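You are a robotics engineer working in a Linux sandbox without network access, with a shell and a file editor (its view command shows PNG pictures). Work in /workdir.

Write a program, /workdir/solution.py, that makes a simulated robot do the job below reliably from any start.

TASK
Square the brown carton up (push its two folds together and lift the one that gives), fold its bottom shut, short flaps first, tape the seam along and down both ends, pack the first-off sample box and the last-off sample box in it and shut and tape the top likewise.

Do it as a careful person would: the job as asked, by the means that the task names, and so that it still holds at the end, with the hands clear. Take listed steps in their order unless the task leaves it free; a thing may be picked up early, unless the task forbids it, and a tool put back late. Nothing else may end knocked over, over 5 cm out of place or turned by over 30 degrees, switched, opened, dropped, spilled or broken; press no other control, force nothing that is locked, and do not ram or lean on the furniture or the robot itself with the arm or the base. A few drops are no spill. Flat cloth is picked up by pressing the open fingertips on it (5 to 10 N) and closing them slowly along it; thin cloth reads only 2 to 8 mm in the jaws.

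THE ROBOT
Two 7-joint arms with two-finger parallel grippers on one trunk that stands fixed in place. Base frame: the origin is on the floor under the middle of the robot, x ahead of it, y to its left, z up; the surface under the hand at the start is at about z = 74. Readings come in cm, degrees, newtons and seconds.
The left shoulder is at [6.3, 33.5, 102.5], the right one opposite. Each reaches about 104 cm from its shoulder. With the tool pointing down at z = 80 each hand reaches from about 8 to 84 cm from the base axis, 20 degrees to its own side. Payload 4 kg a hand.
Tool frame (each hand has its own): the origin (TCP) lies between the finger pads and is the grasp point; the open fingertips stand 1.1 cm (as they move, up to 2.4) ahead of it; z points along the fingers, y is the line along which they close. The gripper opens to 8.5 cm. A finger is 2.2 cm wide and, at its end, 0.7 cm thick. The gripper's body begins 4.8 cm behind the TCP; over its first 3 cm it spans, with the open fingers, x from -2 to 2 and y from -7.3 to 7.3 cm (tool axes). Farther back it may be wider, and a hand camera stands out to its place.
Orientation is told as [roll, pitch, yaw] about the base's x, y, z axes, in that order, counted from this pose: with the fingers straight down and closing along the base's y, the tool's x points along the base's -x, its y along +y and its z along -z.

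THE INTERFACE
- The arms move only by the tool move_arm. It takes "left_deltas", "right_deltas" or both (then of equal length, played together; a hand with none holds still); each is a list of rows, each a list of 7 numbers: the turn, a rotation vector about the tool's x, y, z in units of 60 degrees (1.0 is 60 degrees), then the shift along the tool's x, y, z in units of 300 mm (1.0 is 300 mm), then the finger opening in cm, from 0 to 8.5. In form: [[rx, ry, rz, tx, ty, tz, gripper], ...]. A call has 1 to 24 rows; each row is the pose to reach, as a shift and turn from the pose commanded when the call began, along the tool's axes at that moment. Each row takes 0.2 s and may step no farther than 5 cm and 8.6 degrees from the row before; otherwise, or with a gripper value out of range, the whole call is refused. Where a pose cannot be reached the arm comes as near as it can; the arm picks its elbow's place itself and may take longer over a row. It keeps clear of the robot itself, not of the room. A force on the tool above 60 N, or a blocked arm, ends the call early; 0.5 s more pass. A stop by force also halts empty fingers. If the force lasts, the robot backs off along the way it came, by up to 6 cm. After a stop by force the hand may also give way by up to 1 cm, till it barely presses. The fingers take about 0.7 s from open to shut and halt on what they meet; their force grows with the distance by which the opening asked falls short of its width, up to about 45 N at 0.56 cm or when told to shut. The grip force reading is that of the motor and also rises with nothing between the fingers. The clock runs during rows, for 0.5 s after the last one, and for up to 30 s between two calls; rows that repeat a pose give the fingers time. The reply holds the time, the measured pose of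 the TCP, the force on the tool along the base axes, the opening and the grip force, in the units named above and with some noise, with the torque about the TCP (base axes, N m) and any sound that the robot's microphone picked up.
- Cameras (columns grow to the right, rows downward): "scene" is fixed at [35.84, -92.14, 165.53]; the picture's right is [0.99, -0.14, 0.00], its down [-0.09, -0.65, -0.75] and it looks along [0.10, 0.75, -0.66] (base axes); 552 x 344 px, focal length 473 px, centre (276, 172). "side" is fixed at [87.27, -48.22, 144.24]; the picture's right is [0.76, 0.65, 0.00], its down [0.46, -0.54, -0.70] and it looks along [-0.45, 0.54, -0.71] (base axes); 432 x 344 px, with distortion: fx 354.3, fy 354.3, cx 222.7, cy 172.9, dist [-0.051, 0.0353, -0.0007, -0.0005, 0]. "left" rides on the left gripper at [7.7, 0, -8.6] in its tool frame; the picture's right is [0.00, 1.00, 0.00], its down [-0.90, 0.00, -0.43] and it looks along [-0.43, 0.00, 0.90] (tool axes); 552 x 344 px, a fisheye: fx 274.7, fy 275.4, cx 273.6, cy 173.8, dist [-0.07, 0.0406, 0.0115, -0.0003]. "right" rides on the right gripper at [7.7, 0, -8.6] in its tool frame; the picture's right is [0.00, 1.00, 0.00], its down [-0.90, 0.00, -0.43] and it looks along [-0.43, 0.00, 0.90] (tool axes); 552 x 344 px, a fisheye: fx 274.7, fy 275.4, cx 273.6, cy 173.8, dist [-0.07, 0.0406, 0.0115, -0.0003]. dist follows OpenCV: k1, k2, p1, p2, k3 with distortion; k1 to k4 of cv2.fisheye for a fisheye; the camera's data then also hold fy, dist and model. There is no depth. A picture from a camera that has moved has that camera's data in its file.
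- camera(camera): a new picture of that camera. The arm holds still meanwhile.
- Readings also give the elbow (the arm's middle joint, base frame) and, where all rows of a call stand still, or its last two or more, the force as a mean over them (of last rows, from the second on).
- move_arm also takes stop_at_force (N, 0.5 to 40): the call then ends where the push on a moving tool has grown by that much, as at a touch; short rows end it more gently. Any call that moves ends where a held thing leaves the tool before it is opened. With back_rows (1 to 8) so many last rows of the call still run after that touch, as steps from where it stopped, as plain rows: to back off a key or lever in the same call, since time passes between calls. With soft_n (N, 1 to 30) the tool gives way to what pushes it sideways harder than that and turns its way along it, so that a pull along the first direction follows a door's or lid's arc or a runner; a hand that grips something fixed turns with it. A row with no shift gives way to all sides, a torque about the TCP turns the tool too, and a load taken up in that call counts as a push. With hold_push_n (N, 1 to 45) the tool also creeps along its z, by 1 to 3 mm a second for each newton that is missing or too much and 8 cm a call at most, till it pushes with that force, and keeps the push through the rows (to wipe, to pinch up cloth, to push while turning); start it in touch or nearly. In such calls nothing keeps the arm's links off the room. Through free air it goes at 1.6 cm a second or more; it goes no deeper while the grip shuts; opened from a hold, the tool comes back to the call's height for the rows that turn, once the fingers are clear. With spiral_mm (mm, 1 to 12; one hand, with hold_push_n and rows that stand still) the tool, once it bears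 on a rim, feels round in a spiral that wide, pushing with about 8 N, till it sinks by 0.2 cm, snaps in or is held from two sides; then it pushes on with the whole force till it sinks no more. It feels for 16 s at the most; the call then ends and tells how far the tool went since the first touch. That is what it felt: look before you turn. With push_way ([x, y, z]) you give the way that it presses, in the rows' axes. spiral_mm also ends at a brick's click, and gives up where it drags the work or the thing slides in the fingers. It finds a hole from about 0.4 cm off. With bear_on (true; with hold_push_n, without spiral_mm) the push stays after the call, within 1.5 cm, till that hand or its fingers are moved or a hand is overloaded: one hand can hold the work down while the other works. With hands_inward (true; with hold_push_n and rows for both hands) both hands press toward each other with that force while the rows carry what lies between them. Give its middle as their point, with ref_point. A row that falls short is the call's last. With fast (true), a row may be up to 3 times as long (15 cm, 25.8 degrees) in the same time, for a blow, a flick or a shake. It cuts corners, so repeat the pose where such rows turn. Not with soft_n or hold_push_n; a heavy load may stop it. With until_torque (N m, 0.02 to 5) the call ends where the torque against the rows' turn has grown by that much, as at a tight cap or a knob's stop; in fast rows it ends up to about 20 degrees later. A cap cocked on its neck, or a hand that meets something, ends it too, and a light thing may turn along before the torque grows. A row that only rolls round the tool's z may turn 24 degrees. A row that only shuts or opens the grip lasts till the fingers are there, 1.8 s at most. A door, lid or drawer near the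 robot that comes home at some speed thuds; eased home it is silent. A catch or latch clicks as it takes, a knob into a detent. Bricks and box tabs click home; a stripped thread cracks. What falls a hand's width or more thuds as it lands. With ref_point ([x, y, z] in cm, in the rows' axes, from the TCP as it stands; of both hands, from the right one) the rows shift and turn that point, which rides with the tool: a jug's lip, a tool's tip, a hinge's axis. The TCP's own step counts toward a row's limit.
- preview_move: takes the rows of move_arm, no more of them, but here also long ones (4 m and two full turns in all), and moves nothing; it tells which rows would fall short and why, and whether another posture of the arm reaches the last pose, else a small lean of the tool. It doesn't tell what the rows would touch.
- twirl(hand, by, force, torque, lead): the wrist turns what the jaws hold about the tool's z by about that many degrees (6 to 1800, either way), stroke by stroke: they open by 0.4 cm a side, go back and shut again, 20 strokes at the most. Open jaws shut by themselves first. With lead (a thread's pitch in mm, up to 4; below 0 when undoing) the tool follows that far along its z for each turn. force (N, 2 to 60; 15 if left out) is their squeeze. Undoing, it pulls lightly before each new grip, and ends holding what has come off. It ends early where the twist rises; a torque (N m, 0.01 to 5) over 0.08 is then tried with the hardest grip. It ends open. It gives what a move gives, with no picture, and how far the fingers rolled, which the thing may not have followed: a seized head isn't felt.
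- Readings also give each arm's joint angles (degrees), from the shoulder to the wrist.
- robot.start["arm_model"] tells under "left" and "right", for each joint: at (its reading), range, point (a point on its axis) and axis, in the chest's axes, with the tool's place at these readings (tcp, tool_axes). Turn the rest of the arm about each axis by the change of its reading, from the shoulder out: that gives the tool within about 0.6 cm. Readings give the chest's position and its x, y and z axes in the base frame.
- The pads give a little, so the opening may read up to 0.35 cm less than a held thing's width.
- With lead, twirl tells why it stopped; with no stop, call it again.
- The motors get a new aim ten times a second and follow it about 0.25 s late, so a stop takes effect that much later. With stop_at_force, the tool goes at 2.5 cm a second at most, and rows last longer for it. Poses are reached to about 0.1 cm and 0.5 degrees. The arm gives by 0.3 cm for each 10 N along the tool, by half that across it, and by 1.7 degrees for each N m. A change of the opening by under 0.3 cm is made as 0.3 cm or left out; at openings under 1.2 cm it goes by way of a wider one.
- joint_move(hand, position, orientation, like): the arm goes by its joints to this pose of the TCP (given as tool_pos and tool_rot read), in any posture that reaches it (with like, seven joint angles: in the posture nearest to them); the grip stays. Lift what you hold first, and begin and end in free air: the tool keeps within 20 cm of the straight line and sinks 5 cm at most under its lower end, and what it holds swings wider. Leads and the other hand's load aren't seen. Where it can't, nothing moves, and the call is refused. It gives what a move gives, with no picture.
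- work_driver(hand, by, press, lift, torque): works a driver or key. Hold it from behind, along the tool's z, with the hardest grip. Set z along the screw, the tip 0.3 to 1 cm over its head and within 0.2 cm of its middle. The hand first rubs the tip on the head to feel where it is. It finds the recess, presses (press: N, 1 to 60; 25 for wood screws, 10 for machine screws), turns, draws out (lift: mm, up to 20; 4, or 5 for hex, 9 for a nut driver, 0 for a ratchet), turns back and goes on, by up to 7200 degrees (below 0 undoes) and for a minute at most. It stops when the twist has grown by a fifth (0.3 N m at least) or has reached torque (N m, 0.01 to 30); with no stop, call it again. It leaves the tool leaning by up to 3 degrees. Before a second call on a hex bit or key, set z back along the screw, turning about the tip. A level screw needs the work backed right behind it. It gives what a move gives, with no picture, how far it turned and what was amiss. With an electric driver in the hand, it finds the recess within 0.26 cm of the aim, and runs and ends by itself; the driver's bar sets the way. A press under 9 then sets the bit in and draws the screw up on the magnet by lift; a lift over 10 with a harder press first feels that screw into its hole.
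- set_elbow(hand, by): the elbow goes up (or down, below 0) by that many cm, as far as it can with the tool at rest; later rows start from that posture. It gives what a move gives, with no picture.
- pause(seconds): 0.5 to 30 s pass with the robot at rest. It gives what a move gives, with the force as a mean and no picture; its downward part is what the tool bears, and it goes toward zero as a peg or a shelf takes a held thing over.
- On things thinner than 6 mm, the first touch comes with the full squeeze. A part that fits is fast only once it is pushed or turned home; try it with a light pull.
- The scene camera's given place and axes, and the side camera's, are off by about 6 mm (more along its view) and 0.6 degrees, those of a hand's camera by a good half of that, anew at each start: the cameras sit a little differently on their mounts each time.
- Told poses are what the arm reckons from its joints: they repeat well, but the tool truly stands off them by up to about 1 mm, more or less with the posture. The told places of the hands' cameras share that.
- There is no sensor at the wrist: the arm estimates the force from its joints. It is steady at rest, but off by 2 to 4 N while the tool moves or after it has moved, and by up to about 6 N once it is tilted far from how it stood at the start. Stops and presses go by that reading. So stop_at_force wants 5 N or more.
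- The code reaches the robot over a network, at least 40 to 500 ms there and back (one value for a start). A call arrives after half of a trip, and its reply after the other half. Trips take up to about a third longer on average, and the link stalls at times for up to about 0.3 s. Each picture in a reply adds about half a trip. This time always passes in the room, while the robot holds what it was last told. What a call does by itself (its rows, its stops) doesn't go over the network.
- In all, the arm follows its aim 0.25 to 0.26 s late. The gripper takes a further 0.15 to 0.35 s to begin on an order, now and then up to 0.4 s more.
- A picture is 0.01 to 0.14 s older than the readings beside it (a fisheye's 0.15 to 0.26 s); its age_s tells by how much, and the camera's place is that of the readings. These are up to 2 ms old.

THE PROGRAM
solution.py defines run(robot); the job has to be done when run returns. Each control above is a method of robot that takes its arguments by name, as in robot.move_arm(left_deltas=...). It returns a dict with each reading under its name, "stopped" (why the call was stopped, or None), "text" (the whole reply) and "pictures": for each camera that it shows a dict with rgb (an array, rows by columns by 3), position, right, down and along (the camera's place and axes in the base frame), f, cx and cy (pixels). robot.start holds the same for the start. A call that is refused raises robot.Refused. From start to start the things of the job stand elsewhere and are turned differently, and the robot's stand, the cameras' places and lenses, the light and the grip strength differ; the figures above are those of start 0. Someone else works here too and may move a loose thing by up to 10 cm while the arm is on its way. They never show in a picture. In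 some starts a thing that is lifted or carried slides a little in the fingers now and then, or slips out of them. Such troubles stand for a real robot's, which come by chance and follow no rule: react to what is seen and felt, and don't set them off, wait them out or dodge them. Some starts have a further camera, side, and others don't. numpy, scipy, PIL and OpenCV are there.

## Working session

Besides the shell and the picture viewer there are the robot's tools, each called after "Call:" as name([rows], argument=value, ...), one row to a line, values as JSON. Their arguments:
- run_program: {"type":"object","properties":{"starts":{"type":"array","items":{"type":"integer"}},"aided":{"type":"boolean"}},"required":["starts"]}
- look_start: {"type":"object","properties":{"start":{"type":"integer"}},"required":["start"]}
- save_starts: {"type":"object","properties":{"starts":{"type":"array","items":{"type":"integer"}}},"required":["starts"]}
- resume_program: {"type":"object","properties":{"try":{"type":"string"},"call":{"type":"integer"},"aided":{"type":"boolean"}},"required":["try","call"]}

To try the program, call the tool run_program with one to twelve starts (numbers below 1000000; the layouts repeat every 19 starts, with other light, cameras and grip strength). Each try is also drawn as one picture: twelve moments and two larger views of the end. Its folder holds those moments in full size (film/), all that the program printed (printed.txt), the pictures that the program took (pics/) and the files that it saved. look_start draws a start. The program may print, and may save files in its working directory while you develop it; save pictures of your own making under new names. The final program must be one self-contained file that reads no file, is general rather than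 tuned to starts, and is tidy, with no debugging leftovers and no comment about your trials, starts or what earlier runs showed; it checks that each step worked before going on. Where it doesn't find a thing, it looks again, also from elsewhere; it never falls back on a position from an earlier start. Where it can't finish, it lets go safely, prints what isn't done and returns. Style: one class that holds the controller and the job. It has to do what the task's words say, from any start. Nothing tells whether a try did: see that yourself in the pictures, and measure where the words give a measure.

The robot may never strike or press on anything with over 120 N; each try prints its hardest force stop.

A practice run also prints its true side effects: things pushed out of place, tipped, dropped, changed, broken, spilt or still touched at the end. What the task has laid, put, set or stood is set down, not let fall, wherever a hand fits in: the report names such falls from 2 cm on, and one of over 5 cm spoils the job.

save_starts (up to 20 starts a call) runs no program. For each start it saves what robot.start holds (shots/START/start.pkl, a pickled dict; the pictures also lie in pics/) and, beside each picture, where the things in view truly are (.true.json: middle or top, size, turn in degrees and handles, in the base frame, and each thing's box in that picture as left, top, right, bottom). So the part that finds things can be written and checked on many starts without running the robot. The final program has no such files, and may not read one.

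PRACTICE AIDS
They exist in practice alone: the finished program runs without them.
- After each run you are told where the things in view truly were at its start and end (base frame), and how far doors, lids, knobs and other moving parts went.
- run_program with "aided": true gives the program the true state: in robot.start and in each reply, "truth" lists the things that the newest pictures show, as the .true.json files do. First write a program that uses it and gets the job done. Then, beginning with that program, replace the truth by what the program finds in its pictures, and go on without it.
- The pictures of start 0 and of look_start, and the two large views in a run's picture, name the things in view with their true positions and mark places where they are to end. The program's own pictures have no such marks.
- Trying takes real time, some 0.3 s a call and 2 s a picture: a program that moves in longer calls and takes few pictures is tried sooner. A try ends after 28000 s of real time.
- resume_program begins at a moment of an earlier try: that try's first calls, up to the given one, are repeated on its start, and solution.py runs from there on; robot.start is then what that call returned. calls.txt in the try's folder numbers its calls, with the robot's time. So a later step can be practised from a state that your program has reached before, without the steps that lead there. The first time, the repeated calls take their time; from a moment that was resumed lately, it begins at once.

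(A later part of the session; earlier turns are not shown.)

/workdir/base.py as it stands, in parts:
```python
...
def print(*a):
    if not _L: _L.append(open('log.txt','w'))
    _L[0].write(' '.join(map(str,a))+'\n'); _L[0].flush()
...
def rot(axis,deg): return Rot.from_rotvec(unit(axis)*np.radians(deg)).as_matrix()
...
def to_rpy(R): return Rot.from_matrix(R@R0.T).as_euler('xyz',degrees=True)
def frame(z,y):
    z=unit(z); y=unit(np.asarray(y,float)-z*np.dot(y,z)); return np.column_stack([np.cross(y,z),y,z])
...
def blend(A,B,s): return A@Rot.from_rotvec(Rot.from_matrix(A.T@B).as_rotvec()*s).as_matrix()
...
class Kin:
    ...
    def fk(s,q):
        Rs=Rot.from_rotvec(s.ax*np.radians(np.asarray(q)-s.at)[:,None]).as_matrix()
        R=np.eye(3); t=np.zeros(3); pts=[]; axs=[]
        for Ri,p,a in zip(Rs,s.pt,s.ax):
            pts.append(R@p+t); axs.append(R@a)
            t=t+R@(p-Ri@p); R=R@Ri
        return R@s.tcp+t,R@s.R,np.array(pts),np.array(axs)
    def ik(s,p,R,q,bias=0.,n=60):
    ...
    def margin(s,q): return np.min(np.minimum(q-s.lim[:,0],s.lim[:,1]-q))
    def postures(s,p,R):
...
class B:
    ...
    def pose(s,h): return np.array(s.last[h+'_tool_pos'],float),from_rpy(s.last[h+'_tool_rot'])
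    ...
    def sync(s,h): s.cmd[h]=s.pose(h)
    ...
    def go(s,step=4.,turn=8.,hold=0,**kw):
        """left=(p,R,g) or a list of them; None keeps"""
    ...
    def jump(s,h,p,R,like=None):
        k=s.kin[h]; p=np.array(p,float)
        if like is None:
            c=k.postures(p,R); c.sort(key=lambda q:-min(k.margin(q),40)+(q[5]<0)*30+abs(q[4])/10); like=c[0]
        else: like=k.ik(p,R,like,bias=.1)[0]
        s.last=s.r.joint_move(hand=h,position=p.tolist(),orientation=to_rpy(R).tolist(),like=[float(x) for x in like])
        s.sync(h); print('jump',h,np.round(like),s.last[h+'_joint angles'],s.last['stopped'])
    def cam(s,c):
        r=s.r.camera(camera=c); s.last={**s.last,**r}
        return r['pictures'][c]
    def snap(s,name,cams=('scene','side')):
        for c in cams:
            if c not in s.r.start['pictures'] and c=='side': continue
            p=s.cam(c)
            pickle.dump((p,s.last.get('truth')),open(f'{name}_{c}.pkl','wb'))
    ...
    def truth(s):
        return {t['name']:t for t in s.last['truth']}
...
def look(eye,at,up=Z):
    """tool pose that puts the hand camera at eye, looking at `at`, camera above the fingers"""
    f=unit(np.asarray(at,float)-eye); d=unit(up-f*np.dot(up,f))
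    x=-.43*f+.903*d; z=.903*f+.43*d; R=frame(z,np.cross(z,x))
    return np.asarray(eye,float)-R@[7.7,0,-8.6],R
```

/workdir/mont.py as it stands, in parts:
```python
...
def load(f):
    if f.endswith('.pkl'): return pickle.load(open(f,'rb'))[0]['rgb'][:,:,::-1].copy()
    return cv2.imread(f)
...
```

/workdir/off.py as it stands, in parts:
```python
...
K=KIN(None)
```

```bash
cd /workdir && cat e4.py && echo ------- && cat e6.py && echo ------ && cat t3.py && cat off.py cam.py mont.py mk.sh last.sh
```

```text
def run(robot):
    b=B(robot); T=b.truth()
    c=np.array(T['brown carton']['centre']); c[2]=74
    a=np.radians(T['brown carton']['yaw']); u=np.array([np.cos(a),np.sin(a),0]); v=np.cross(Z,u)
    P=lambda a,bb,z: c+a*u+bb*v+z*Z
    g=5.; gr=4.5
    def lean(side,deg):
        z=-Z*np.cos(np.radians(deg))-side*u*np.sin(np.radians(deg))
        return frame(z,-v*side)   # camera outside
    RL=lean(-1,0)
    al=np.radians(20); e=u*np.cos(al)-Z*np.sin(al); RR=frame(-u*np.sin(al)-Z*np.cos(al),e); print(RR[:,0])
    pass
    def tip(p): return p-RR[:,2]*lead(gr)-e*gr/2
    def at(R,p): return p-R[:,2]*lead(g)+R[:,0]*1.1+Z*max(0,-2.2*R[2,0])
    RL=lean(-1,7); RI=lean(1,-6)
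    b.jump('left',at(RL,P(-12,0,16)),RL); b.jump('right',at(RI,P(25,0,16)),RI); b.grip={'left':g,'right':g}
    b.go(left=(at(RL,P(-11,0,2)),),right=(at(RI,P(25,0,2)),))
    b.go(left=[(at(RL,P(-11,0,-.05)),),(at(RL,P(-9.6,0,-.05)),)],right=[(at(RI,P(25,0,.15)),),(at(RI,P(23.5,0,.15)),)],step=1.)
    b.go(left=[(at(RL,P(-9.4,0,-.05)),),(at(RL,P(-7.3,0,-.05)),)],right=[(at(RI,P(23.3,0,2)),),(at(RI,P(21.2,0,2)),)],step=.3,hold=2); b.say()
    W=lambda: b.truth()['brown carton left wall']['now']
    if W()<4: return
    def edge(th,drop=.5): t=np.radians(th); return P(10+14*np.cos(t),0,14*np.sin(t)-drop+.3)
    b.go(left=(at(RL,P(-9.4,0,.05)),),right=(at(RI,P(23.,0,3)),),step=.5); b.say()
    b.go(right=[(at(RI,edge(th)-.6*u),) for th in (20,30,40,50)],step=1); b.say()
    RL=lean(-1,30); RI=lean(1,0)
    b.go(left=(at(RL,P(-9.9,0,.15)),RL),right=(at(RI,edge(60,1.5)),RI)); b.say()
    b.go(right=[(at(RI,edge(th,1.5)),) for th in (70,80,90)],step=1); b.say()
    b.go(right=[(at(RI,edge(th,1.5)+.5*u),) for th in (80,70,60,50,40,30)],step=2); b.say()
    b.go(right=[(at(RI,P(24,0,8)),),(at(RI,P(24,0,14)),),(tip(P(24,0,13)),RR,gr)]); b.say()
    if W()<20: return
    def fold(th,press=0):
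        t=np.radians(th); return tip(P(10+14*np.cos(t)-.3+max(0,-1.5/np.tan(t)),0,14*np.sin(t)+.78-1.54-press))
    b.go(right=(fold(30)+1.5*u,),step=1.5); b.say()
    for th in (30,45,60,75,90):
        b.go(right=(fold(th),),step=1); b.say(th)
    b.go(right=(fold(90,.4),),step=1); b.say('press')
    b.go(right=(None,),hold=5,hold_push_n=12,push_way=(RR.T@-Z).tolist()); b.say('hold')
    p0=b.cmd['right'][0]; print(p0-fold(90)); 
    b.go(right=(p0-.3*Z,)); b.say()
    b.go(left=[(at(RL,P(-12,0,2)),),(at(RL,P(-14,0,20)),),(at(RL,P(-30,0,22)),)]); b.say('left off')
    b.snap('b',['side'])
    if W()<70: return
    for th in (100,110,120,130,140,150):
        b.go(right=(fold(th,.6),),step=1); b.say(th)
        if th==130: b.snap('b2',['side'])
    b.snap('c',['side'])
    for th in (130,110,100,90,80):
        b.go(right=(fold(th,-1.5),),step=1.5); b.say(th)
-------
def run(robot):
    b=B(robot)
    G=np.array([42.8,-39.1,76.9]); a=rot(Z,19)@X; bb=np.cross(Z,a)
    R=frame(-Z,bb); p=G-5*a-1.76*bb
    b.jump('right',p+12*Z,R); b.go(right=(p+4*Z,None,5.)); b.snap('pre',['right']); b.go(right=(p+.6*Z,),step=1.5); b.go(right=(None,None,0),hold=4); b.say('grip',['right'])
    Rg=R.T@np.column_stack([a,bb,Z]); rl=R.T@(G+14.15*a-5.05*bb-p-.6*Z)
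    b.go(right=(p+14*Z,),step=2,hold=2); b.say('lift',['right']); print(b.last['right_moment'],b.truth().get('red tape gun'))
    s=-X; c=np.cross(Z,s)
    def gun(at,t):
        t=np.radians(t); A=-Z*np.cos(t)+s*np.sin(t); Q=np.column_stack([A,np.cross(c,A),c])@Rg.T
        return np.array(at)-Q@rl,Q
    b.jump('right',*gun([58,-36,82],-20))
    b.jump('left',*look(np.array([52,-14,88.]),[54,-36,78]))
    b.snap('a',['left']); b.say('a',['right']); print(b.truth().get('red tape gun'))
    b.go(right=gun([58,-36,76.5],-20),step=2)
    b.go(right=gun([58,-36,74],-20),step=.3,stop_at_force=6); b.say('touch',['right'])
    z=(b.pose('right')[0]+b.pose('right')[1]@rl)[2]; print(z)
    for x in (57,55,52,48,44):
        b.go(right=gun([x,-36,z-.1],-20),step=1); b.say(x,['right']); print(b.last['right_moment'])
        if x in(55,48): b.snap(f'b{100-x}',['left'])
    for t in (0,15,25,32,38):
        b.go(right=gun([44,-36,z-.1],t),turn=4); b.say(f't{t}',['right'])
    b.snap('c',['left']); print([t for n,t in b.truth().items() if 'tape' in n])
    b.go(right=gun([41,-36,z+1],38),step=.5); b.say('pull',['right']); b.snap('d',['left'])
    b.go(right=gun([41,-36,z+5],10),step=1); b.say('pull',['right']); b.snap('e',['left'])
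    print([t for n,t in b.truth().items() if 'tape' in n])
------
exec(open('off.py').read())
k=K['right']
G=np.array([42.8,-39.1,76.9]); a=rot(Z,19)@X; bb=np.cross(Z,a)
for sg in (1,-1):
    R=frame(-Z,bb*sg); p=G-5*a-1.76*bb
    print('cam toward',-sg,'a'); 
    for q in k.postures(p,R): print('  pick',q.round())
    Rg=R.T@np.column_stack([a,bb,Z]); rl=R.T@(G+14.15*a-5.05*bb-p-.6*Z)
    def gun(at,t,s):
        c=np.cross(Z,s); t=np.radians(t); A=-Z*np.cos(t)+s*np.sin(t); Q=np.column_stack([A,np.cross(c,A),c])@Rg.T
        return np.array(at)-Q@rl,Q
    for C,dl in (([44,5,0],0),([44,5,0],20),([46,8,0],45),([50,0,0],45)):
      s=rot(Z,-dl)@-X
      for top in (84.5,91.5):
        path=[(-11.5,-5,45),(-11.5,0,40),(-10,1.2,20),(-5,1.2,0),(0,1.2,-20),(5,1.2,-45),(10,1.2,-65),(11.5,-5,-65)]
        P=[gun(np.array(C)+s*x+Z*(top+z),t,s) for x,z,t in path]
        best=[]
        for q in k.postures(*P[4]):
            m=k.margin(q); ends=[]
            for rng in (P[3::-1],P[5:]):
                r=q
                for pp in rng:
                    r,e=k.ik(*pp,r,bias=.1,n=30); m=min(m,k.margin(r) if e<.01 else -99)
                ends.append(r)
            best.append((m,ends[0],q,ends[1]))
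        best.sort(key=lambda x:-x[0])
        for m,*qs in best[:1]: print(C,dl,top,round(m),*[q.round().astype(int) for q in qs])
exec(open('/workdir/base.py').read().replace('def print','def _p')); exec(open('/workdir/cam.py').read())
np.set_printoptions(precision=1,suppress=True,linewidth=170)
K=KIN(None)
def project(pic,P):
    d=np.asarray(P,float)-pic['position']
    x,y,z=d@pic['right'],d@pic['down'],d@pic['along']
    k=pic.get('dist'); fy=pic.get('fy',pic['f'])
    if pic.get('model')=='fisheye':
        r=np.maximum(np.hypot(x,y),1e-9); t=np.arctan2(r,z); t2=t*t
        s=t*(1+t2*(k[0]+t2*(k[1]+t2*(k[2]+t2*k[3]))))/r; a,b=x*s,y*s
    else:
        z=np.maximum(z,1e-3); a,b=x/z,y/z
        if k is not None:
            r2=np.minimum(a*a+b*b,2); s=1+r2*(k[0]+r2*(k[1]+r2*k[4]))
            a,b=a*s+2*k[2]*a*b+k[3]*(r2+2*a*a),b*s+k[2]*(r2+2*b*b)+2*k[3]*a*b
    return np.stack([pic['cx']+pic['f']*a,pic['cy']+fy*b],-1)
def rays(pic,px):
    px=np.asarray(px,float).reshape(-1,1,2)
    K=np.array([[pic['f'],0,pic['cx']],[0,pic.get('fy',pic['f']),pic['cy']],[0,0,1]])
    if pic.get('model')=='fisheye': n=cv2.fisheye.undistortPoints(px,K,np.array(pic['dist']))
    else: n=cv2.undistortPoints(px,K,np.array(pic.get('dist',np.zeros(5))))
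    n=n.reshape(-1,2); d=n[:,:1]*pic['right']+n[:,1:]*pic['down']+pic['along']
    return d/np.linalg.norm(d,axis=1,keepdims=True)
def ortho(pic,o,a,b,ra,rb,res=.05):
    A,Bb=np.meshgrid(np.arange(*ra,res),np.arange(rb[1],rb[0],-res))
    px=project(pic,o+A[...,None]*a+Bb[...,None]*b).astype(np.float32)
    return cv2.remap(pic['rgb'],px[...,0],px[...,1],cv2.INTER_CUBIC)
def grid(im,ra,rb,res=.05,st=2):
    im=im.copy()
    for x in range(int(np.ceil(ra[0]/st))*st,int(ra[1]),st):
        c=int((x-ra[0])/res); cv2.putText(im,str(x),(c-6,10),0,.35,(0,0,255),1)
        for y in range(int(np.ceil(rb[0]/st))*st,int(rb[1]),st):
            r=int((rb[1]-y)/res); cv2.drawMarker(im,(c,r),(0,255,255),0,4); cv2.putText(im,str(y),(0,r+4),0,.35,(0,0,255),1)
    return im
import sys,cv2,numpy as np,pickle,glob,os
def load(f):
    if f.endswith('.pkl'): return pickle.load(open(f,'rb'))[0]['rgb'][:,:,::-1].copy()
    return cv2.imread(f)
def mont(fs,out='v/m.png',cols=3,sc=1.,label=True):
    ims=[]
    for f in fs:
        im=load(f) if isinstance(f,str) else f
        im=cv2.resize(im,None,fx=sc,fy=sc,interpolation=cv2.INTER_CUBIC if sc>1 else cv2.INTER_AREA)
        if isinstance(f,str) and label: cv2.putText(im,os.path.basename(f)[:-4],(3,14),0,.5,(0,255,255),1)
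        ims.append(im)
    h=max(i.shape[0] for i in ims); w=max(i.shape[1] for i in ims)
    ims=[cv2.copyMakeBorder(i,0,h-i.shape[0],0,w-i.shape[1],0) for i in ims]
    while len(ims)%cols: ims.append(ims[0]*0)
    cv2.imwrite(out,np.vstack([np.hstack(ims[i:i+cols]) for i in range(0,len(ims),cols)]))
if __name__=='__main__':
    mont(sys.argv[3:],cols=int(sys.argv[1]),sc=float(sys.argv[2]))
#!/bin/bash
cat /workdir/base.py "$@" > /workdir/solution.py
ls -d /workdir/runs/*/ | tail -1
```

View /workdir/start0/pics/000_side.png

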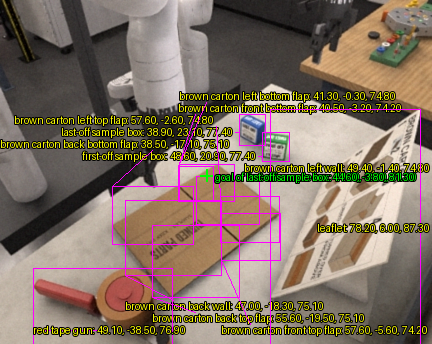

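View /workdir/start0/pics/000_scene.png

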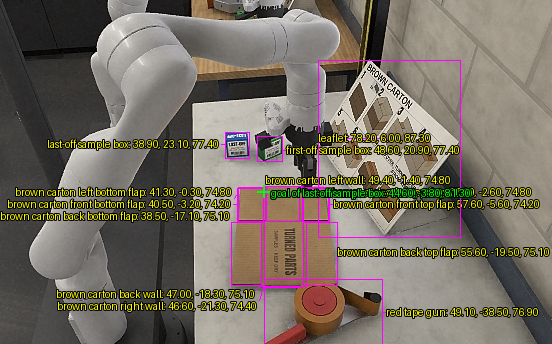

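```bash
cd /workdir && cat shots/3/pics/000_scene.true.json | head -c 6000; echo; cat runs/012_start3/calls.txt | cut -c1-200; cat runs/012_start3/log.txt; cat runs/011_start3/log.txt | cut -c1-220
```

```text
{"time_s": 0.0, "things": [{"name": "brown carton", "centre": [43.5, 1.8, 74.2], "size": [20.0, 10.1, 0.4], "yaw": -79.0, "tilt": 0, "foot_top_z": [74.0, 74.3], "box": [277, 231, 323, 243]}, {"name": "first-off sample box", "centre": [33.0, 26.8, 77.4], "size": [6.8, 3.6, 6.8], "yaw": 150.0, "tilt": 0, "foot_top_z": [74.0, 80.8], "box": [282, 253, 320, 311]}, {"name": "brown carton inside", "top": [39.1, 0.9, 81.3], "size": [18.8, 12.8], "yaw": -79.0}, {"name": "last-off sample box", "centre": [54.5, 23.0, 77.4], "size": [6.8, 3.6, 6.8], "yaw": 91.0, "tilt": 0, "foot_top_z": [74.0, 80.8], "box": [200, 210, 235, 258]}, {"name": "brown carton back wall", "centre": [46.2, -11.9, 75.1], "moves": "turns", "axis": [-0.98, -0.2, 0.0], "pivot": [48.2, -21.7, 74.9], "now": 178.0, "shut_open": [90.0, 0.0], "box": [296, 160, 355, 205]}, {"name": "brown carton back bottom flap", "centre": [37.8, -13.6, 75.1], "handles": [[35.7, -17.3, 75.1]], "moves": "turns", "axis": [0.2, -0.98, 0.0], "pivot": [41.3, -12.9, 75.1], "now": 0.0, "shut_open": [90.0, 0.0], "box": [337, 167, 381, 210]}, {"name": "brown carton right wall", "centre": [46.8, -14.9, 74.4], "moves": "turns", "axis": [-0.98, -0.2, 0.0], "pivot": [45.4, -8.0, 74.3], "now": 2.0, "shut_open": [90.0, 0.0]}, {"name": "brown carton back top flap", "centre": [54.7, -10.2, 75.1], "handles": [[57.4, -9.7, 75.1]], "moves": "turns", "axis": [-0.2, 0.98, 0.0], "pivot": [51.2, -10.9, 75.1], "now": 0.0, "shut_open": [90.0, 0.0], "box": [270, 157, 318, 197]}, {"name": "brown carton right bottom flap", "centre": [38.7, -16.5, 74.4], "handles":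 [[35.6, -14.8, 74.3]], "moves": "turns", "axis": [-0.2, 0.98, -0.03], "pivot": [42.2, -15.8, 74.4], "now": -0.0, "shut_open": [90.0, 0.0]}, {"name": "brown carton right top flap", "centre": [54.9, -13.2, 74.4], "handles": [[57.6, -12.7, 74.4]], "moves": "turns", "axis": [0.2, -0.98, 0.03], "pivot": [51.4, -13.9, 74.4], "now": -0.0, "shut_open": [90.0, 0.0]}, {"name": "brown carton left wall", "centre": [42.9, 4.8, 74.8], "moves": "turns", "axis": [-0.98, -0.2, 0.0], "pivot": [44.2, -2.1, 74.9], "now": 2.0, "shut_open": [90.0, 0.0], "box": [278, 197, 336, 241]}, {"name": "brown carton front bottom flap", "centre": [35.0, 0.1, 74.2], "handles": [[31.7, 2.7, 74.2]], "moves": "turns", "axis": [-0.2, 0.98, 0.0], "pivot": [38.5, 0.8, 74.2], "now": 0.0, "shut_open": [90.0, 0.0], "box": [323, 202, 371, 249]}, {"name": "brown carton left bottom flap", "centre": [34.8, 3.1, 74.8], "handles": [[32.6, 0.4, 74.9]], "moves": "turns", "axis": [0.2, -0.98, 0.03], "pivot": [38.3, 3.8, 74.8], "now": 0.0, "shut_open": [90.0, 0.0], "box": [321, 205, 366, 247]}, {"name": "brown carton front top flap", "centre": [51.9, 3.5, 74.2], "handles": [[54.6, 4.0, 74.2]], "moves": "turns", "axis": [0.2, -0.98, 0.0], "pivot": [48.4, 2.8, 74.2], "now": 0.0, "shut_open": [90.0, 0.0], "box": [248, 192, 294, 232]}, {"name": "brown carton left top flap", "centre": [51.0, 6.4, 74.8], "handles": [[53.6, 6.9, 74.8]], "moves": "turns", "axis": [-0.2, 0.98, -0.03], "pivot": [47.5, 5.7, 74.8], "now": 0.0, "shut_open": [90.0, 0.0], "box": [249, 192, 297, 231]}, {"name": "leaflet", "centre": [75.4, -3.9, 87.3], "size": [42.0, 19.3, 26.5], "yaw": -91.0, "tilt": 0, "foot_top_z": [74.0, 100.5], "box": [130, 53, 287, 217]}]}
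1 14.6 s joint_move
2 15.8 s move_arm
3 15.9 s camera
4 17.4 s move_arm
5 19.6 s move_arm
6 22.1 s move_arm
jump right [  15.   19.   39.  121.  -17.   46. -126.] [15.7, 19.7, 41.0, 120.6, -18.3, 45.8, -124.2] None
grip t20 |r 38.5,-42.5,77.5 F -1,1,2 g2.2 |C 43.5,1.8,74.2 y-79.0 t0 W2.0 B -,-0,0,0 T -,-0,-,0
lift t22 |r 38.6,-42.4,90.9 F -0,1,-7 g2.2 |C 43.5,1.8,74.2 y-79.0 t0 W2.0 B -,-0,-,0 T -,-0,-,0
[-0.45, 0.27, 0.14] {'name': 'red tape gun', 'centre': [42.9, -39.1, 90.2], 'size': [30.7, 12.5, 5.8], 'yaw': 19.0, 'tilt': 1, 'foot_top_z': [87.0, 93.3], 'handles': [[34.6, -43.8, 90.3]]}
[9.81627183e-01 1.90808995e-01 6.93889390e-18]
jump left [  11.   18.  -15.  111.   -1.   47. -125.] [10.3, 18.3, -15.8, 111.2, -0.9, 46.8, -125.4] None
jump right [ 22.  25.   8. 100.   3.  56. -96.] [22.8, 24.9, 8.8, 99.4, 2.6, 56.5, -94.8] None
 t24 |l 41.3,12.8,76.2 F -8,43,10 g5.1 |r 48.2,-22.4,78.3 F 6,-40,3 g5.0 |C 43.5,1.8,74.2 y-79.0 t0 W9.9 B -0,-0,0,-0 T -0,-0,0,-0
   >> stopped in row 5 (left hand): the held thing left the tool
 t27 |l 41.2,13.0,76.2 F -4,15,0 g5.0 |r 48.2,-22.4,79.2 F 4,-12,-2 g5.0 |C 43.7,2.0,74.8 y-79.0 t4 W5.1 B -0,-0,0,-0 T -0,-0,0,-0
 t30 |l 41.4,12.4,76.2 F -1,6,-2 g5.0 |r 47.3,-17.2,86.8 F 1,-5,2 g5.0 |C 44.0,1.2,74.2 y-79.0 t0 W58.7 B 0,-0,0,0 T -0,-0,0,0
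 t31 |l 41.3,13.4,76.6 F -2,3,-3 g5.0 |r 47.0,-15.9,87.1 F 2,-2,1 g5.0 |C 43.9,1.6,74.7 y-79.0 t3 W65.6 B 0,-0,0,0 T -0,-0,0,0
 t34 |l 41.2,13.4,76.5 F -1,4,-2 g5.0 |r 45.7,-9.1,89.0 F 1,-3,0 g5.0 |C 43.9,1.5,74.9 y-79.0 t3 W96.0 B 0,-0,0,0 T -0,-0,0,0
 t37 |l 41.3,13.4,76.5 F -0,2,-1 g5.0 |r 48.0,-21.4,81.9 F 1,0,3 g5.0 |C 43.9,1.6,74.6 y-79.0 t2 W38.9 B 0,-0,0,0 T -0,-0,0,0
 t40 |l 41.3,13.4,76.5 F 0,1,-0 g5.0 |r 47.8,-20.3,89.8 F 1,-1,-0 g4.5 |C 43.9,1.5,74.5 y-79.0 t2 W38.7 B 0,-0,0,0 T -0,-0,0,0
 t42 |l 41.3,13.4,76.5 F 0,2,0 g5.0 |r 47.6,-19.6,83.0 F 1,2,2 g4.5 |C 43.8,2.3,74.2 y-79.0 t0 W30.5 B 0,-0,0,0 T 0,-0,0,0
30 t43 |l 41.3,13.4,76.5 F 0,2,-0 g5.0 |r 47.4,-18.2,83.0 F -0,1,1 g4.5 |C 43.8,2.4,74.2 y-79.0 t0 W30.5 B 0,-0,0,0 T 0,-0,0,0
45 t45 |l 41.2,13.4,76.7 F -1,2,2 g5.0 |r 47.0,-16.0,86.0 F 2,-0,-1 g4.5 |C 43.8,2.3,74.2 y-79.0 t0 W44.5 B 0,-0,0,0 T 0,-0,0,0
60 t46 |l 41.3,13.5,76.8 F -2,2,6 g5.0 |r 46.4,-13.1,88.2 F 2,-1,-1 g4.6 |C 43.8,2.1,74.2 y-79.0 t0 W60.7 B 0,-0,0,0 T 0,-0,0,0
75 t48 |l 41.3,13.5,76.6 F -0,2,2 g5.0 |r 45.8,-9.9,89.6 F 0,-1,-1 g4.6 |C 43.9,1.6,74.2 y-79.0 t0 W77.7 B 0,-0,0,0 T 0,-0,0,0
90 t49 |l 41.2,13.4,76.5 F -0,1,-0 g5.0 |r 45.1,-6.3,90.1 F 2,-2,-1 g4.6 |C 44.0,1.2,74.3 y-79.0 t1 W95.0 B 0,-0,0,0 T 0,-0,0,0
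press t50 |l 41.2,13.4,76.5 F -0,1,-0 g5.0 |r 45.1,-6.3,89.8 F -0,-0,1 g4.6 |C 44.0,1.2,74.2 y-79.0 t0 W95.6 B 0,-0,0,0 T 0,-0,0,0
hold t52 |l 41.2,13.4,76.5 F -0,1,-1 g5.0 |r 45.1,-6.2,89.7 F 0,1,12 g4.7 |C 44.0,1.2,74.2 y-79.0 t0 W96.5 B 0,-0,0,0 T 0,-0,0,0
[ 0.03331586  0.17278228 -0.33484938]
 t52 |l 41.2,13.4,76.5 F 0,1,-1 g5.0 |r 45.1,-6.0,89.6 F -2,-0,18 g4.8 |C 44.0,1.2,74.2 y-79.0 t0 W97.1 B 0,-0,0,0 T 0,-0,0,0
left off t56 |l 37.3,33.2,98.3 F -0,0,-2 g5.0 |r 45.1,-6.0,89.6 F -2,-0,18 g4.8 |C 44.0,1.2,74.2 y-79.0 t0 W97.2 B 0,-0,0,0 T 0,-0,0,0
100 t58 |l 37.3,33.2,98.3 F -0,0,-2 g5.0 |r 44.7,-4.1,89.2 F 0,4,12 g4.6 |C 44.0,1.2,74.2 y-79.0 t0 W106.2 B 0,-0,0,0 T 0,-0,0,0
   >> stopped in row 3 (right hand): the held thing left the tool
110 t61 |l 37.3,33.2,98.3 F -0,-0,-2 g5.0 |r 44.3,-2.2,88.5 F -2,1,1 g4.6 |C 43.9,1.6,74.2 y-79.0 t0 W115.1 B 0,-0,0,0 T 0,-0,0,0
120 t62 |l 37.3,33.2,98.3 F -0,0,-2 g5.0 |r 44.0,-0.4,87.5 F 1,1,1 g4.6 |C 43.8,1.7,74.2 y-79.0 t0 W123.4 B 0,-0,0,0 T 0,-0,0,0
130 t63 |l 37.3,33.2,98.3 F -0,-0,-2 g5.0 |r 43.7,1.2,86.1 F 1,-0,1 g4.6 |C 43.9,1.9,74.2 y-79.0 t0 W132.8 B 0,-0,0,0 T 0,-0,0,0
140 t65 |l 37.3,33.2,98.4 F 0,0,-1 g5.0 |r 43.7,2.3,85.6 F -0,-6,25 g4.7 |C 44.0,2.8,74.2 y-79.0 t0 W135.0 B 0,-0,0,0 T 0,-0,0,0
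   >> stops so far: 1, the hardest at 63 N / stopped in row 3 (right hand): the force on the tool passed its limit at 63 N (the readings are from after the stop)
150 t67 |l 37.3,33.2,98.3 F -1,1,-1 g5.0 |r 43.9,2.6,85.8 F -0,-1,7 g4.1 |C 44.1,3.5,74.2 y-79.0 t0 W135.0 B 0,-0,0,0 T 0,-0,0,0
   >> stops so far: 1, the hardest at 63 N
130 t68 |l 37.3,33.2,98.3 F 0,1,-0 g5.0 |r 43.6,1.2,87.9 F 0,2,-2 g4.5 |C 43.5,4.1,74.2 y-80.0 t0 W120.1 B 0,-0,0,0 T 0,-0,0,0
   >> stops so far: 1, the hardest at 63 N
110 t70 |l 37.3,33.2,98.3 F -0,1,0 g5.0 |r 44.2,-2.2,90.3 F 2,2,1 g4.5 |C 43.5,4.4,74.2 y-80.0 t0 W100.2 B 0,-0,0,0 T 0,-0,0,0
   >> stops so far: 1, the hardest at 63 N
100 t71 |l 37.3,33.2,98.3 F -0,2,0 g5.0 |r 44.6,-4.3,91.0 F 3,2,-0 g4.5 |C 43.5,4.4,74.2 y-80.0 t0 W91.4 B 0,-0,0,0 T 0,-0,0,0
   >> stops so far: 1, the hardest at 63 N
90 t72 |l 37.3,33.2,98.3 F -0,2,0 g5.0 |r 45.0,-6.4,91.2 F -0,0,0 g4.5 |C 43.5,4.4,74.2 y-80.0 t0 W88.2 B 0,-0,0,0 T 0,-0,0,0
   >> stops so far: 1, the hardest at 63 N
80 t73 |l 37.3,33.2,98.3 F -0,2,-0 g5.0 |r 45.5,-8.8,91.0 F 0,2,-2 g4.5 |C 43.5,4.4,74.2 y-80.0 t0 W88.2 B 0,-0,0,0 T 0,-0,0,0
```

```bash
cd /workdir && cat > t5.py <<'EOF'
exec(open('off.py').read())
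k=K['right']
G=np.array([42.8,-39.1,76.9]); a=rot(Z,19)@X; bb=np.cross(Z,a)
for sg in (1,-1):
    R=frame(-Z,bb*sg); p=G-5*a-1.76*bb
    Rg=R.T@np.column_stack([a,bb,Z]); rl=R.T@(G+14.15*a-5.05*bb-p-.6*Z)
    def gun(at,t,s=-X):
        c=np.cross(Z,s); t=np.radians(t); A=-Z*np.cos(t)+s*np.sin(t); Q=np.column_stack([A,np.cross(c,A),c])@Rg.T
        return np.array(at)-Q@rl,Q
    way=[(p+14*Z,R),gun([62,-40,88],-70),gun([58,-40,80],-20),gun([58,-40,75],-20),gun([44,-40,75],-20),gun([44,-40,75],38)]
    for q in k.postures(*way[0]):
        print(sg,q.round())
        for (p0,R0_),(p1,R1) in zip(way,way[1:]):
            m=99
            for s in np.linspace(0,1,10)[1:]:
                q,e=k.ik(p0+(p1-p0)*s,blend(R0_,R1,s),q,bias=.05,n=20); m=min(m,k.margin(q) if e<.01 else -99)
            print('    ',round(m),q.round(),k.fk(q)[2][3].round())
EOF
python3 t5.py
```

```text
1 [  15.   17.   39.  119.  -14.   49. -129.]
     4 [ -46.   61.   -2.   84.  -50.  113. -138.] [ 31. -60. 123.]
     -99 [ -32.   67.   15.   63.  -70.  117. -175.] [ 39. -54. 119.]
     -99 [ -32.   72.   15.   63.  -70.  117. -175.] [ 40. -54. 116.]
     -99 [ -42.   63.   10.   91.  -49.  116. -173.] [ 33. -58. 122.]
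     -99 [ -29.   88.   21.   29.  -81.  117. -175.] [ 42. -54. 104.]
1 [-69.  49. -90. 116.  52.  73. 158.]
     9 [-78.  99. -91.  82.   9.  85. 160.] [ 14. -74.  97.]
     19 [-62.  83. -66.  64. -17.  93. 128.] [ 25. -70. 108.]
     23 [-60.  84. -57.  63. -21.  94. 136.] [ 26. -70. 107.]
     24 [-78.  79. -56.  89. -16.  87. 144.] [ 14. -73. 111.]
     14 [-49.  86. -36.  50. -35. 103.  88.] [ 33. -65. 106.]
1 [ -61.   27.  -60.  116. -151.  -53.    4.]
     2 [ -78.   97.  -89.   82. -173.  -85.  -18.] [ 14. -74.  98.]
     3 [ -64.  100. -101.   64. -166.  -91.  -75.] [ 23. -71.  96.]
     11 [ -63.  106. -102.   63. -161.  -93.  -73.] [ 23. -70.  92.]
     8 [ -84.  103.  -91.   89. -167.  -85.  -70.] [  9. -74.  93.]
     6 [ -57.  106.  -93.   49. -165.  -97. -120.] [ 27. -68.  92.]
1 [ 36.  27.  71. 119. 149. -56.  71.]
     3 [ -45.   61.   -1.   84.  129. -114.   43.] [ 32. -59. 123.]
     5 [ -47.   68.  -20.   65.  129. -109.  -29.] [ 32. -62. 119.]
     9 [ -48.   73.  -22.   63.  133. -106.  -26.] [ 32. -63. 115.]
     12 [ -59.   64.  -17.   90.  142. -102.   -9.] [ 25. -66. 121.]
     7 [ -42.   82.  -15.   50.  128. -110.  -84.] [ 37. -61. 108.]
-1 [-38.  17. -27. 117.  10.  48.  24.]
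     17 [-60.  65. -29.  83. -38. 100.  29.] [ 24. -66. 121.]
     13 [-52.  70. -31.  65. -43. 104. -33.] [ 30. -65. 117.]
     14 [-54.  76. -35.  63. -37. 100. -32.] [ 30. -66. 113.]
     17 [-66.  68. -31.  89. -32.  96. -18.] [ 21. -69. 119.]
     11 [-46.  84. -27.  50. -43. 106. -88.] [ 35. -63. 107.]
-1 [-22.  15.  -7. 117.   3.  47.  32.]
     13 [-56.  63. -21.  83. -42. 104.  33.] [ 26. -64. 122.]
     13 [-52.  70. -30.  65. -44. 104. -33.] [ 30. -64. 117.]
     14 [-53.  76. -35.  63. -37. 101. -32.] [ 30. -66. 113.]
     17 [-66.  68. -31.  89. -32.  96. -18.] [ 21. -69. 119.]
     11 [-46.  84. -27.  50. -43. 106. -88.] [ 35. -63. 107.]
-1 [ -7.  15.  12. 118.  -4.  48.  40.]
     10 [-53.  62. -14.  83. -45. 107.  36.] [ 28. -63. 122.]
     11 [-51.  70. -29.  65. -44. 104. -32.] [ 30. -64. 117.]
     13 [-53.  76. -35.  63. -37. 101. -32.] [ 30. -66. 113.]
     17 [-66.  68. -31.  89. -32.  96. -18.] [ 21. -69. 119.]
     11 [-46.  84. -27.  50. -43. 106. -88.] [ 35. -63. 107.]
-1 [  39.   32.   79.  119.  143.  -60. -102.]
     2 [ -43.   60.    2.   84.  128. -115. -136.] [ 32. -59. 123.]
     -99 [ -32.   67.   15.   63.  110. -117. -175.] [ 39. -54. 119.]
     -99 [ -32.   72.   15.   63.  110. -117. -175.] [ 40. -54. 116.]
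     -99 [ -41.   63.   12.   90.  131. -116. -173.] [ 34. -58. 122.]
     -99 [ -29.   88.   21.   29.   99. -117. -175.] [ 42. -54. 104.]
-1 [ -69.   52.  -92.  116. -126.  -76.  155.]
     13 [ -76.  108. -106.   82. -159.  -88.  147.] [ 15. -72.  90.]
     12 [ -63.  102. -105.   64. -163.  -92.  102.] [ 23. -70.  94.]
     14 [ -63.  107. -105.   63. -159.  -93.  105.] [ 23. -70.  91.]
     11 [ -84.  105.  -93.   89. -164.  -86.  107.] [  9. -74.  92.]
     8 [ -56.  106.  -95.   49. -163.  -97.   59.] [ 27. -67.  91.]
-1 [ -42.   18.  -32.  117. -167.  -48. -158.]
     -99 [ -76.   88.  -75.   80. -175.  -88. -175.] [ 15. -74. 105.]
     -99 [ -51.   86.  -54.   39. -175. -117. -175.] [ 32. -66. 106.]
     -99 [ -51.   90.  -52.   40. -175. -117. -175.] [ 32. -66. 103.]
     -99 [ -59.   69.  -18.   72. -175. -117. -175.] [ 26. -67. 118.]
     -99 [ -36.  102.  -68.   10. -175. -117. -175.] [ 39. -58.  94.]
```

```bash
cd /workdir && cat > e7.py <<'EOF'
def run(robot):
    b=B(robot)
    G=np.array([42.8,-39.1,76.9]); a=rot(Z,19)@X; bb=np.cross(Z,a)
    R=frame(-Z,-bb); p=G-6*a-1.76*bb
    b.jump('right',p+12*Z,R,like=[-38,17,-27,117,10,48,24]); b.go(right=(p+4*Z,None,5.)); b.go(right=(p+.0*Z,),step=1.5); b.go(right=(None,None,0),hold=4); b.say('grip',['right'])
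    Rg=R.T@np.column_stack([a,bb,Z]); rl=R.T@(G+14.15*a-5.05*bb-p)
    b.go(right=(p+14*Z,),step=2,hold=2); b.say('lift',['right']); print(b.last['right_moment'],b.truth().get('red tape gun'))
    s=-X; c=np.cross(Z,s)
    def gun(at,t):
        t=np.radians(t); A=-Z*np.cos(t)+s*np.sin(t); Q=np.column_stack([A,np.cross(c,A),c])@Rg.T
        return np.array(at)-Q@rl,Q
    y=-40
    b.go(right=[gun([62,y,88],-70),gun([58,y,80],-20)])
    b.jump('left',*look(np.array([52,-20,84.]),[53,y,79]))
    def say(t):
        b.say(t,['right']); print('     M',b.last['right_moment'],b.last['right_grasp_force'],np.round(b.pose('right')[0]+b.pose('right')[1]@rl,2),[t for n,t in b.truth().items() if 'tape' in n])
    b.snap('a',['left']); say('a')
    b.go(right=gun([58,y,76.5],-20),step=2)
    b.go(right=gun([58,y,74],-20),step=.3,stop_at_force=6); say('touch')
    z=(b.pose('right')[0]+b.pose('right')[1]@rl)[2]; print(z)
    for x in (57,55,52,48,44):
        b.go(right=gun([x,y,z-.2],-20),step=1); say(x)
        if x in(55,48): b.snap(f'b{100-x}',['left'])
    for t in (0,15,25,32,38):
        b.go(right=gun([44,y,z-.2],t),turn=4); say(f't{t}')
    b.snap('c',['left'])
    b.go(right=gun([41,y,z+1],38),step=.5); say('pull'); b.snap('d',['left'])
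    b.go(right=gun([41,y,z+5],10),step=1); say('pull'); b.snap('e',['left'])
EOF
./mk.sh e7.py
```

```text
(no output)
```

Call:
run_program(starts=[3], aided=true)

```text
start 3: the program crashed; ended at 19 s after 7 calls; force stops 0; side effects: sample tape gun is still touched; picture: runs/013_start3/film.png
truly, at the start (base frame, cm): brown carton middle [43.5, 1.8, 74.2], turned -79.0 degrees; first-off sample box middle [33.0, 26.8, 77.4], turned 150.0 degrees; brown carton inside top [39.1, 0.9, 81.3], turned -79.0 degrees; last-off sample box middle [54.5, 23.0, 77.4], turned 91.0 degrees; brown carton back wall middle [46.2, -11.9, 75.1], turned to 178.0 degrees (shut 90.0, open 0.0); brown carton back bottom flap middle [37.8, -13.6, 75.1], turned to 0.0 degrees (shut 90.0, open 0.0); brown carton right wall middle [46.8, -14.9, 74.4], turned to 2.0 degrees (shut 90.0, open 0.0); brown carton back top flap middle [54.7, -10.2, 75.1], turned to 0.0 degrees (shut 90.0, open 0.0); brown carton right bottom flap middle [38.7, -16.5, 74.4], turned to -0.0 degrees (shut 90.0, open 0.0); brown carton right top flap middle [54.9, -13.2, 74.4], turned to -0.0 degrees (shut 90.0, open 0.0); brown carton left wall middle [42.9, 4.8, 74.8], turned to 2.0 degrees (shut 90.0, open 0.0); brown carton front bottom flap middle [35.0, 0.1, 74.2], turned to 0.0 degrees (shut 90.0, open 0.0); brown carton left bottom flap middle [34.8, 3.1, 74.8], turned to 0.0 degrees (shut 90.0, open 0.0); brown carton front top flap middle [51.9, 3.5, 74.2], turned to 0.0 degrees (shut 90.0, open 0.0); brown carton left top flap middle [51.0, 6.4, 74.8], turned to 0.0 degrees (shut 90.0, open 0.0); leaflet middle [75.4, -3.9, 87.3], turned -91.0 degrees
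truly, at the end (base frame, cm): brown carton middle [43.5, 1.8, 74.2], turned -79.0 degrees; first-off sample box middle [33.0, 26.8, 77.4], turned 150.0 degrees; brown carton inside top [39.1, 0.9, 81.3], turned -79.0 degrees; last-off sample box middle [54.5, 23.0, 77.4], turned 91.0 degrees; red tape gun middle [57.9, -39.7, 95.0], turned 3.0 degrees; brown carton right wall middle [46.8, -14.9, 74.4], turned to 2.0 degrees (shut 90.0, open 0.0); brown carton right top flap middle [54.9, -13.2, 74.4], turned to -0.0 degrees (shut 90.0, open 0.0); brown carton right bottom flap middle [38.7, -16.5, 74.4], turned to -0.0 degrees (shut 90.0, open 0.0); brown carton back wall middle [46.2, -11.9, 75.1], turned to 178.0 degrees (shut 90.0, open 0.0); brown carton back top flap middle [54.7, -10.2, 75.1], turned to 0.0 degrees (shut 90.0, open 0.0); brown carton back bottom flap middle [37.8, -13.6, 75.1], turned to 0.0 degrees (shut 90.0, open 0.0)
truly, parts that move: brown carton back wall turns from 90 (shut) to 0 (open) degrees: 178 at the start, 178 to 178 on the way, 178 at the end; brown carton back bottom flap turns from 90 (shut) to 0 (open) degrees: 0 at the start, 0 to 0 on the way, 0 at the end; brown carton right wall turns from 90 (shut) to 0 (open) degrees: 2 at the start, 2 to 2 on the way, 2 at the end; brown carton back top flap turns from 90 (shut) to 0 (open) degrees: 0 at the start, 0 to 0 on the way, 0 at the end; brown carton right bottom flap turns from 90 (shut) to 0 (open) degrees: -0 at the start, -0 to -0 on the way, -0 at the end; brown carton right top flap turns from 90 (shut) to 0 (open) degrees: -0 at the start, -0 to -0 on the way, -0 at the end; brown carton left wall turns from 90 (shut) to 0 (open) degrees: 2 at the start, 2 to 2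 on the way, 2 at the end; brown carton front bottom flap turns from 90 (shut) to 0 (open) degrees: 0 at the start, 0 to 0 on the way, 0 at the end
Traceback (most recent call last):
  File "solution.py", line 161, in run
    b.jump('left',*look(np.array([52,-20,84.]),[53,y,79]))
    ~~~~~~^^^^^^^^^^^^^^^^^^^^^^^^^^^^^^^^^^^^^^^^^^^^^^^^
  File "solution.py", line 118, in jump
    s.last=s.r.joint_move(hand=h,position=p.tolist(),orientation=to_rpy(R).tolist(),like=[float(x) for x in like])
           ~~~~~~~~~~~~~~^^^^^^^^^^^^^^^^^^^^^^^^^^^^^^^^^^^^^^^^^^^^^^^^^^^^^^^^^^^^^^^^^^^^^^^^^^^^^^^^^^^^^^^^^
Refused: it found no way there; nothing moved
```

```bash
cd /workdir && cat > t6.py <<'EOF'
exec(open('off.py').read())
k=K['left']
for eye in ([52,-14,90.],[50,-12,88.],[45,-12,86.]):
    p,R=look(np.array(eye),[53,-40,78],-Z); print(p,R[:,2],R[:,0])
    for q in k.postures(p,R): print('   ',q.round(),k.margin(q).round())
EOF
python3 t6.py; cat runs/013_start3/log.txt; python3 -c "
import pickle; s=pickle.load(open('shots/3/start.pkl','rb')); print(s['left_joint angles'],s['left_tool_pos'],s['left_tool_rot'])"
```

```text
[ 52.4 -25.4  88.3] [ 0.  -0.6 -0.8] [-0.   0.8 -0.6]
    [ 41.  52.   2.  70. -50.  41. -98.] 68.0
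    [  14.   70.  -69.   68. -128.  -41.   18.] 47.0
    [ 52.  53.  25.  70. 110. -51.  90.] 65.0
[ 51.2 -23.5  87.4] [ 0.1 -0.7 -0.7] [-0.1  0.7 -0.7]
    [ 34.  49.  -8.  83. -62.  28. -83.] 62.0
    [  25.   52.  -26.   82.  -36.   20. -101.] 63.0
    [   9.   67.  -65.   81. -123.  -26.    7.] 52.0
    [ 48.  49.  17.  83. 100. -42. 104.] 62.0
    [ 38.  49.  -2.  83. 113. -31.  99.] 62.0
[ 48.2 -23.1  86.2] [ 0.2 -0.7 -0.7] [-0.2  0.6 -0.8]
    [ 17.  56. -45.  96. -48.  -7. -88.] 49.0
    [  44.   46.    1.   97. -109.   25.  -48.] 48.0
    [ 51.  46.  12.  98.  71. -31. 127.] 47.0
    [  18.   55.  -42.   96.  -33.   -6. -105.] 49.0
    [  33.   48.  -16.   97. -113.   15.  -37.] 48.0
    [ 16.  57. -47.  96. 125.   8. 100.] 49.0
jump right [-37.  18. -24. 120.  11.  44.  25.] [-36.5, 18.2, -23.5, 120.1, 10.1, 43.7, 25.5] None
grip t11 |r 37.8,-42.7,76.9 F -0,-0,-1 g2.2 |C 43.5,1.8,74.2 y-79.0 t0 W2.0 B -,-0,0,0 T -,-0,-,0
lift t14 |r 37.6,-42.7,90.9 F 1,2,-4 g2.2 |C 43.5,1.8,74.2 y-79.0 t0 W2.0 B -,-0,-,0 T -,-0,-,0
[-0.39, 0.39, 0.04] {'name': 'red tape gun', 'centre': [42.8, -39.1, 90.8], 'size': [30.7, 12.5, 5.8], 'yaw': 19.0, 'tilt': 1, 'foot_top_z': [87.5, 94.1], 'handles': [[34.5, -43.8, 91.0]]}
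[3.6, 35.2, 44.3, 72.3, -24.0, 81.7, -141.4] [55.23, 51.09, 100.9] [0.0, 0.0, 0.0]
```

```bash
cd /workdir && python3 - <<'EOF'
s=open('base.py').read()
old=s[s.index("        s.last=s.r.joint_move(hand=h,position=p.tolist()"):s.index("    def cam(s,c):")]
new='''        s.joints(h,p,R,np.array(like,float))
    def joints(s,h,p,R,like,depth=0):
        k=s.kin[h]
        try: s.last=s.r.joint_move(hand=h,position=p.tolist(),orientation=to_rpy(R).tolist(),like=[float(x) for x in like])
        except s.r.Refused:
            if depth>1: raise
            q=(np.array(s.last[h+'_joint angles'])+like)/2; mp,mR=k.fk(q)[:2]; lo=min(p[2],s.pose(h)[0][2])
            if mp[2]<lo: mp[2]=lo; q=k.ik(mp,mR,q)[0]
            print('   split',mp.round())
            s.joints(h,mp,mR,q,depth+1); s.joints(h,p,R,like,depth+1); return
        s.sync(h); print('jump',h,np.round(like),s.last[h+'_joint angles'],s.last['stopped'])
'''
open('base.py','w').write(s.replace(old,new))
s=open('e7.py').read()
s=s.replace("b.jump('left',*look(np.array([52,-20,84.]),[53,y,79]))","b.jump('left',*look(np.array([50,-12,88.]),[53,y,78],-Z),like=[41,52,2,70,-50,41,-98])")
s=s.replace("    b.jump('right',p+12*Z","    RES=b.last['t']>5\n    if not RES: b.jump('right',p+12*Z").replace("    b.go(right=(p+14*Z,)","    if not RES: b.go(right=(p+14*Z,)").replace("    b.go(right=[gun([62","    b.grip['right']=0\n    if not RES: b.go(right=[gun([62")
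open('e7.py','w').write(s)
EOF
./mk.sh e7.py; cat runs/013_start3/calls.txt
```

```text
1 6.7 s joint_move
2 7.8 s move_arm
3 9.1 s move_arm
4 11.3 s move_arm
5 14.0 s move_arm
6 18.6 s move_arm
```

Call:
resume_program(try="runs/013_start3", call=7, aided=true)

```text
refused: call: 1 to 6 in that try
```

Call:
resume_program(try="runs/013_start3", call=6, aided=true)

```text
start 3: the program ran to its end; ended at 45 s after 21 calls; force stops 0; side effects: sample tape gun is still touched; picture: runs/014_start3/film.png
truly, at the start (base frame, cm): brown carton middle [43.5, 1.8, 74.2], turned -79.0 degrees; first-off sample box middle [33.0, 26.8, 77.4], turned 150.0 degrees; brown carton inside top [39.1, 0.9, 81.3], turned -79.0 degrees; last-off sample box middle [54.5, 23.0, 77.4], turned 91.0 degrees; brown carton back wall middle [46.2, -11.9, 75.1], turned to 178.0 degrees (shut 90.0, open 0.0); brown carton back bottom flap middle [37.8, -13.6, 75.1], turned to 0.0 degrees (shut 90.0, open 0.0); brown carton right wall middle [46.8, -14.9, 74.4], turned to 2.0 degrees (shut 90.0, open 0.0); brown carton back top flap middle [54.7, -10.2, 75.1], turned to 0.0 degrees (shut 90.0, open 0.0); brown carton right bottom flap middle [38.7, -16.5, 74.4], turned to -0.0 degrees (shut 90.0, open 0.0); brown carton right top flap middle [54.9, -13.2, 74.4], turned to -0.0 degrees (shut 90.0, open 0.0); brown carton left wall middle [42.9, 4.8, 74.8], turned to 2.0 degrees (shut 90.0, open 0.0); brown carton front bottom flap middle [35.0, 0.1, 74.2], turned to 0.0 degrees (shut 90.0, open 0.0); brown carton left bottom flap middle [34.8, 3.1, 74.8], turned to 0.0 degrees (shut 90.0, open 0.0); brown carton front top flap middle [51.9, 3.5,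 74.2], turned to 0.0 degrees (shut 90.0, open 0.0); brown carton left top flap middle [51.0, 6.4, 74.8], turned to 0.0 degrees (shut 90.0, open 0.0); leaflet middle [75.4, -3.9, 87.3], turned -91.0 degrees
truly, at the end (base frame, cm): brown carton middle [43.5, 1.8, 74.2], turned -79.0 degrees; first-off sample box middle [33.0, 26.8, 77.4], turned 150.0 degrees; brown carton inside top [39.1, 0.9, 81.3], turned -79.0 degrees; last-off sample box middle [54.5, 23.0, 77.4], turned 91.0 degrees; red tape gun middle [48.4, -39.9, 93.3], turned 177.0 degrees; brown carton right wall middle [46.8, -14.9, 74.4], turned to 2.0 degrees (shut 90.0, open 0.0); brown carton right top flap middle [54.9, -13.2, 74.4], turned to -0.0 degrees (shut 90.0, open 0.0); brown carton back wall middle [46.2, -11.9, 75.1], turned to 178.0 degrees (shut 90.0, open 0.0); brown carton back top flap middle [54.7, -10.2, 75.1], turned to 0.0 degrees (shut 90.0, open 0.0); brown carton right bottom flap middle [38.7, -16.5, 74.4], turned to -0.0 degrees (shut 90.0, open 0.0); brown carton back bottom flap middle [37.8, -13.6, 75.1], turned to 0.0 degrees (shut 90.0, open 0.0); brown carton front top flap middle [51.9, 3.5, 74.2], turned to 0.0 degrees (shut 90.0, open 0.0); leaflet middle [75.4, -3.9, 87.3], turned -91.0 degrees; brown carton front bottom flap middle [35.0, 0.1, 74.2], turned to 0.0 degrees (shut 90.0, open 0.0); brown carton left wall middle [42.9, 4.8, 74.8], turned to 2.0 degrees (shut 90.0, open 0.0); brown carton left top flap middle [51.0, 6.4, 74.8], turned to 0.0 degrees (shut 90.0, open 0.0)
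truly, parts that move: brown carton back wall turns from 90 (shut) to 0 (open) degrees: 178 at the start, 178 to 178 on the way, 178 at the end; brown carton back bottom flap turns from 90 (shut) to 0 (open) degrees: 0 at the start, 0 to 0 on the way, 0 at the end; brown carton right wall turns from 90 (shut) to 0 (open) degrees: 2 at the start, 2 to 2 on the way, 2 at the end; brown carton back top flap turns from 90 (shut) to 0 (open) degrees: 0 at the start, 0 to 0 on the way, 0 at the end; brown carton right bottom flap turns from 90 (shut) to 0 (open) degrees: -0 at the start, -0 to -0 on the way, -0 at the end; brown carton right top flap turns from 90 (shut) to 0 (open) degrees: -0 at the start, -0 to -0 on the way, -0 at the end; brown carton left wall turns from 90 (shut) to 0 (open) degrees: 2 at the start, 2 to 2 on the way, 2 at the end; brown carton front bottom flap turns from 90 (shut) to 0 (open) degrees: 0 at the start, 0 to 0 on the way, 0 at the end
```

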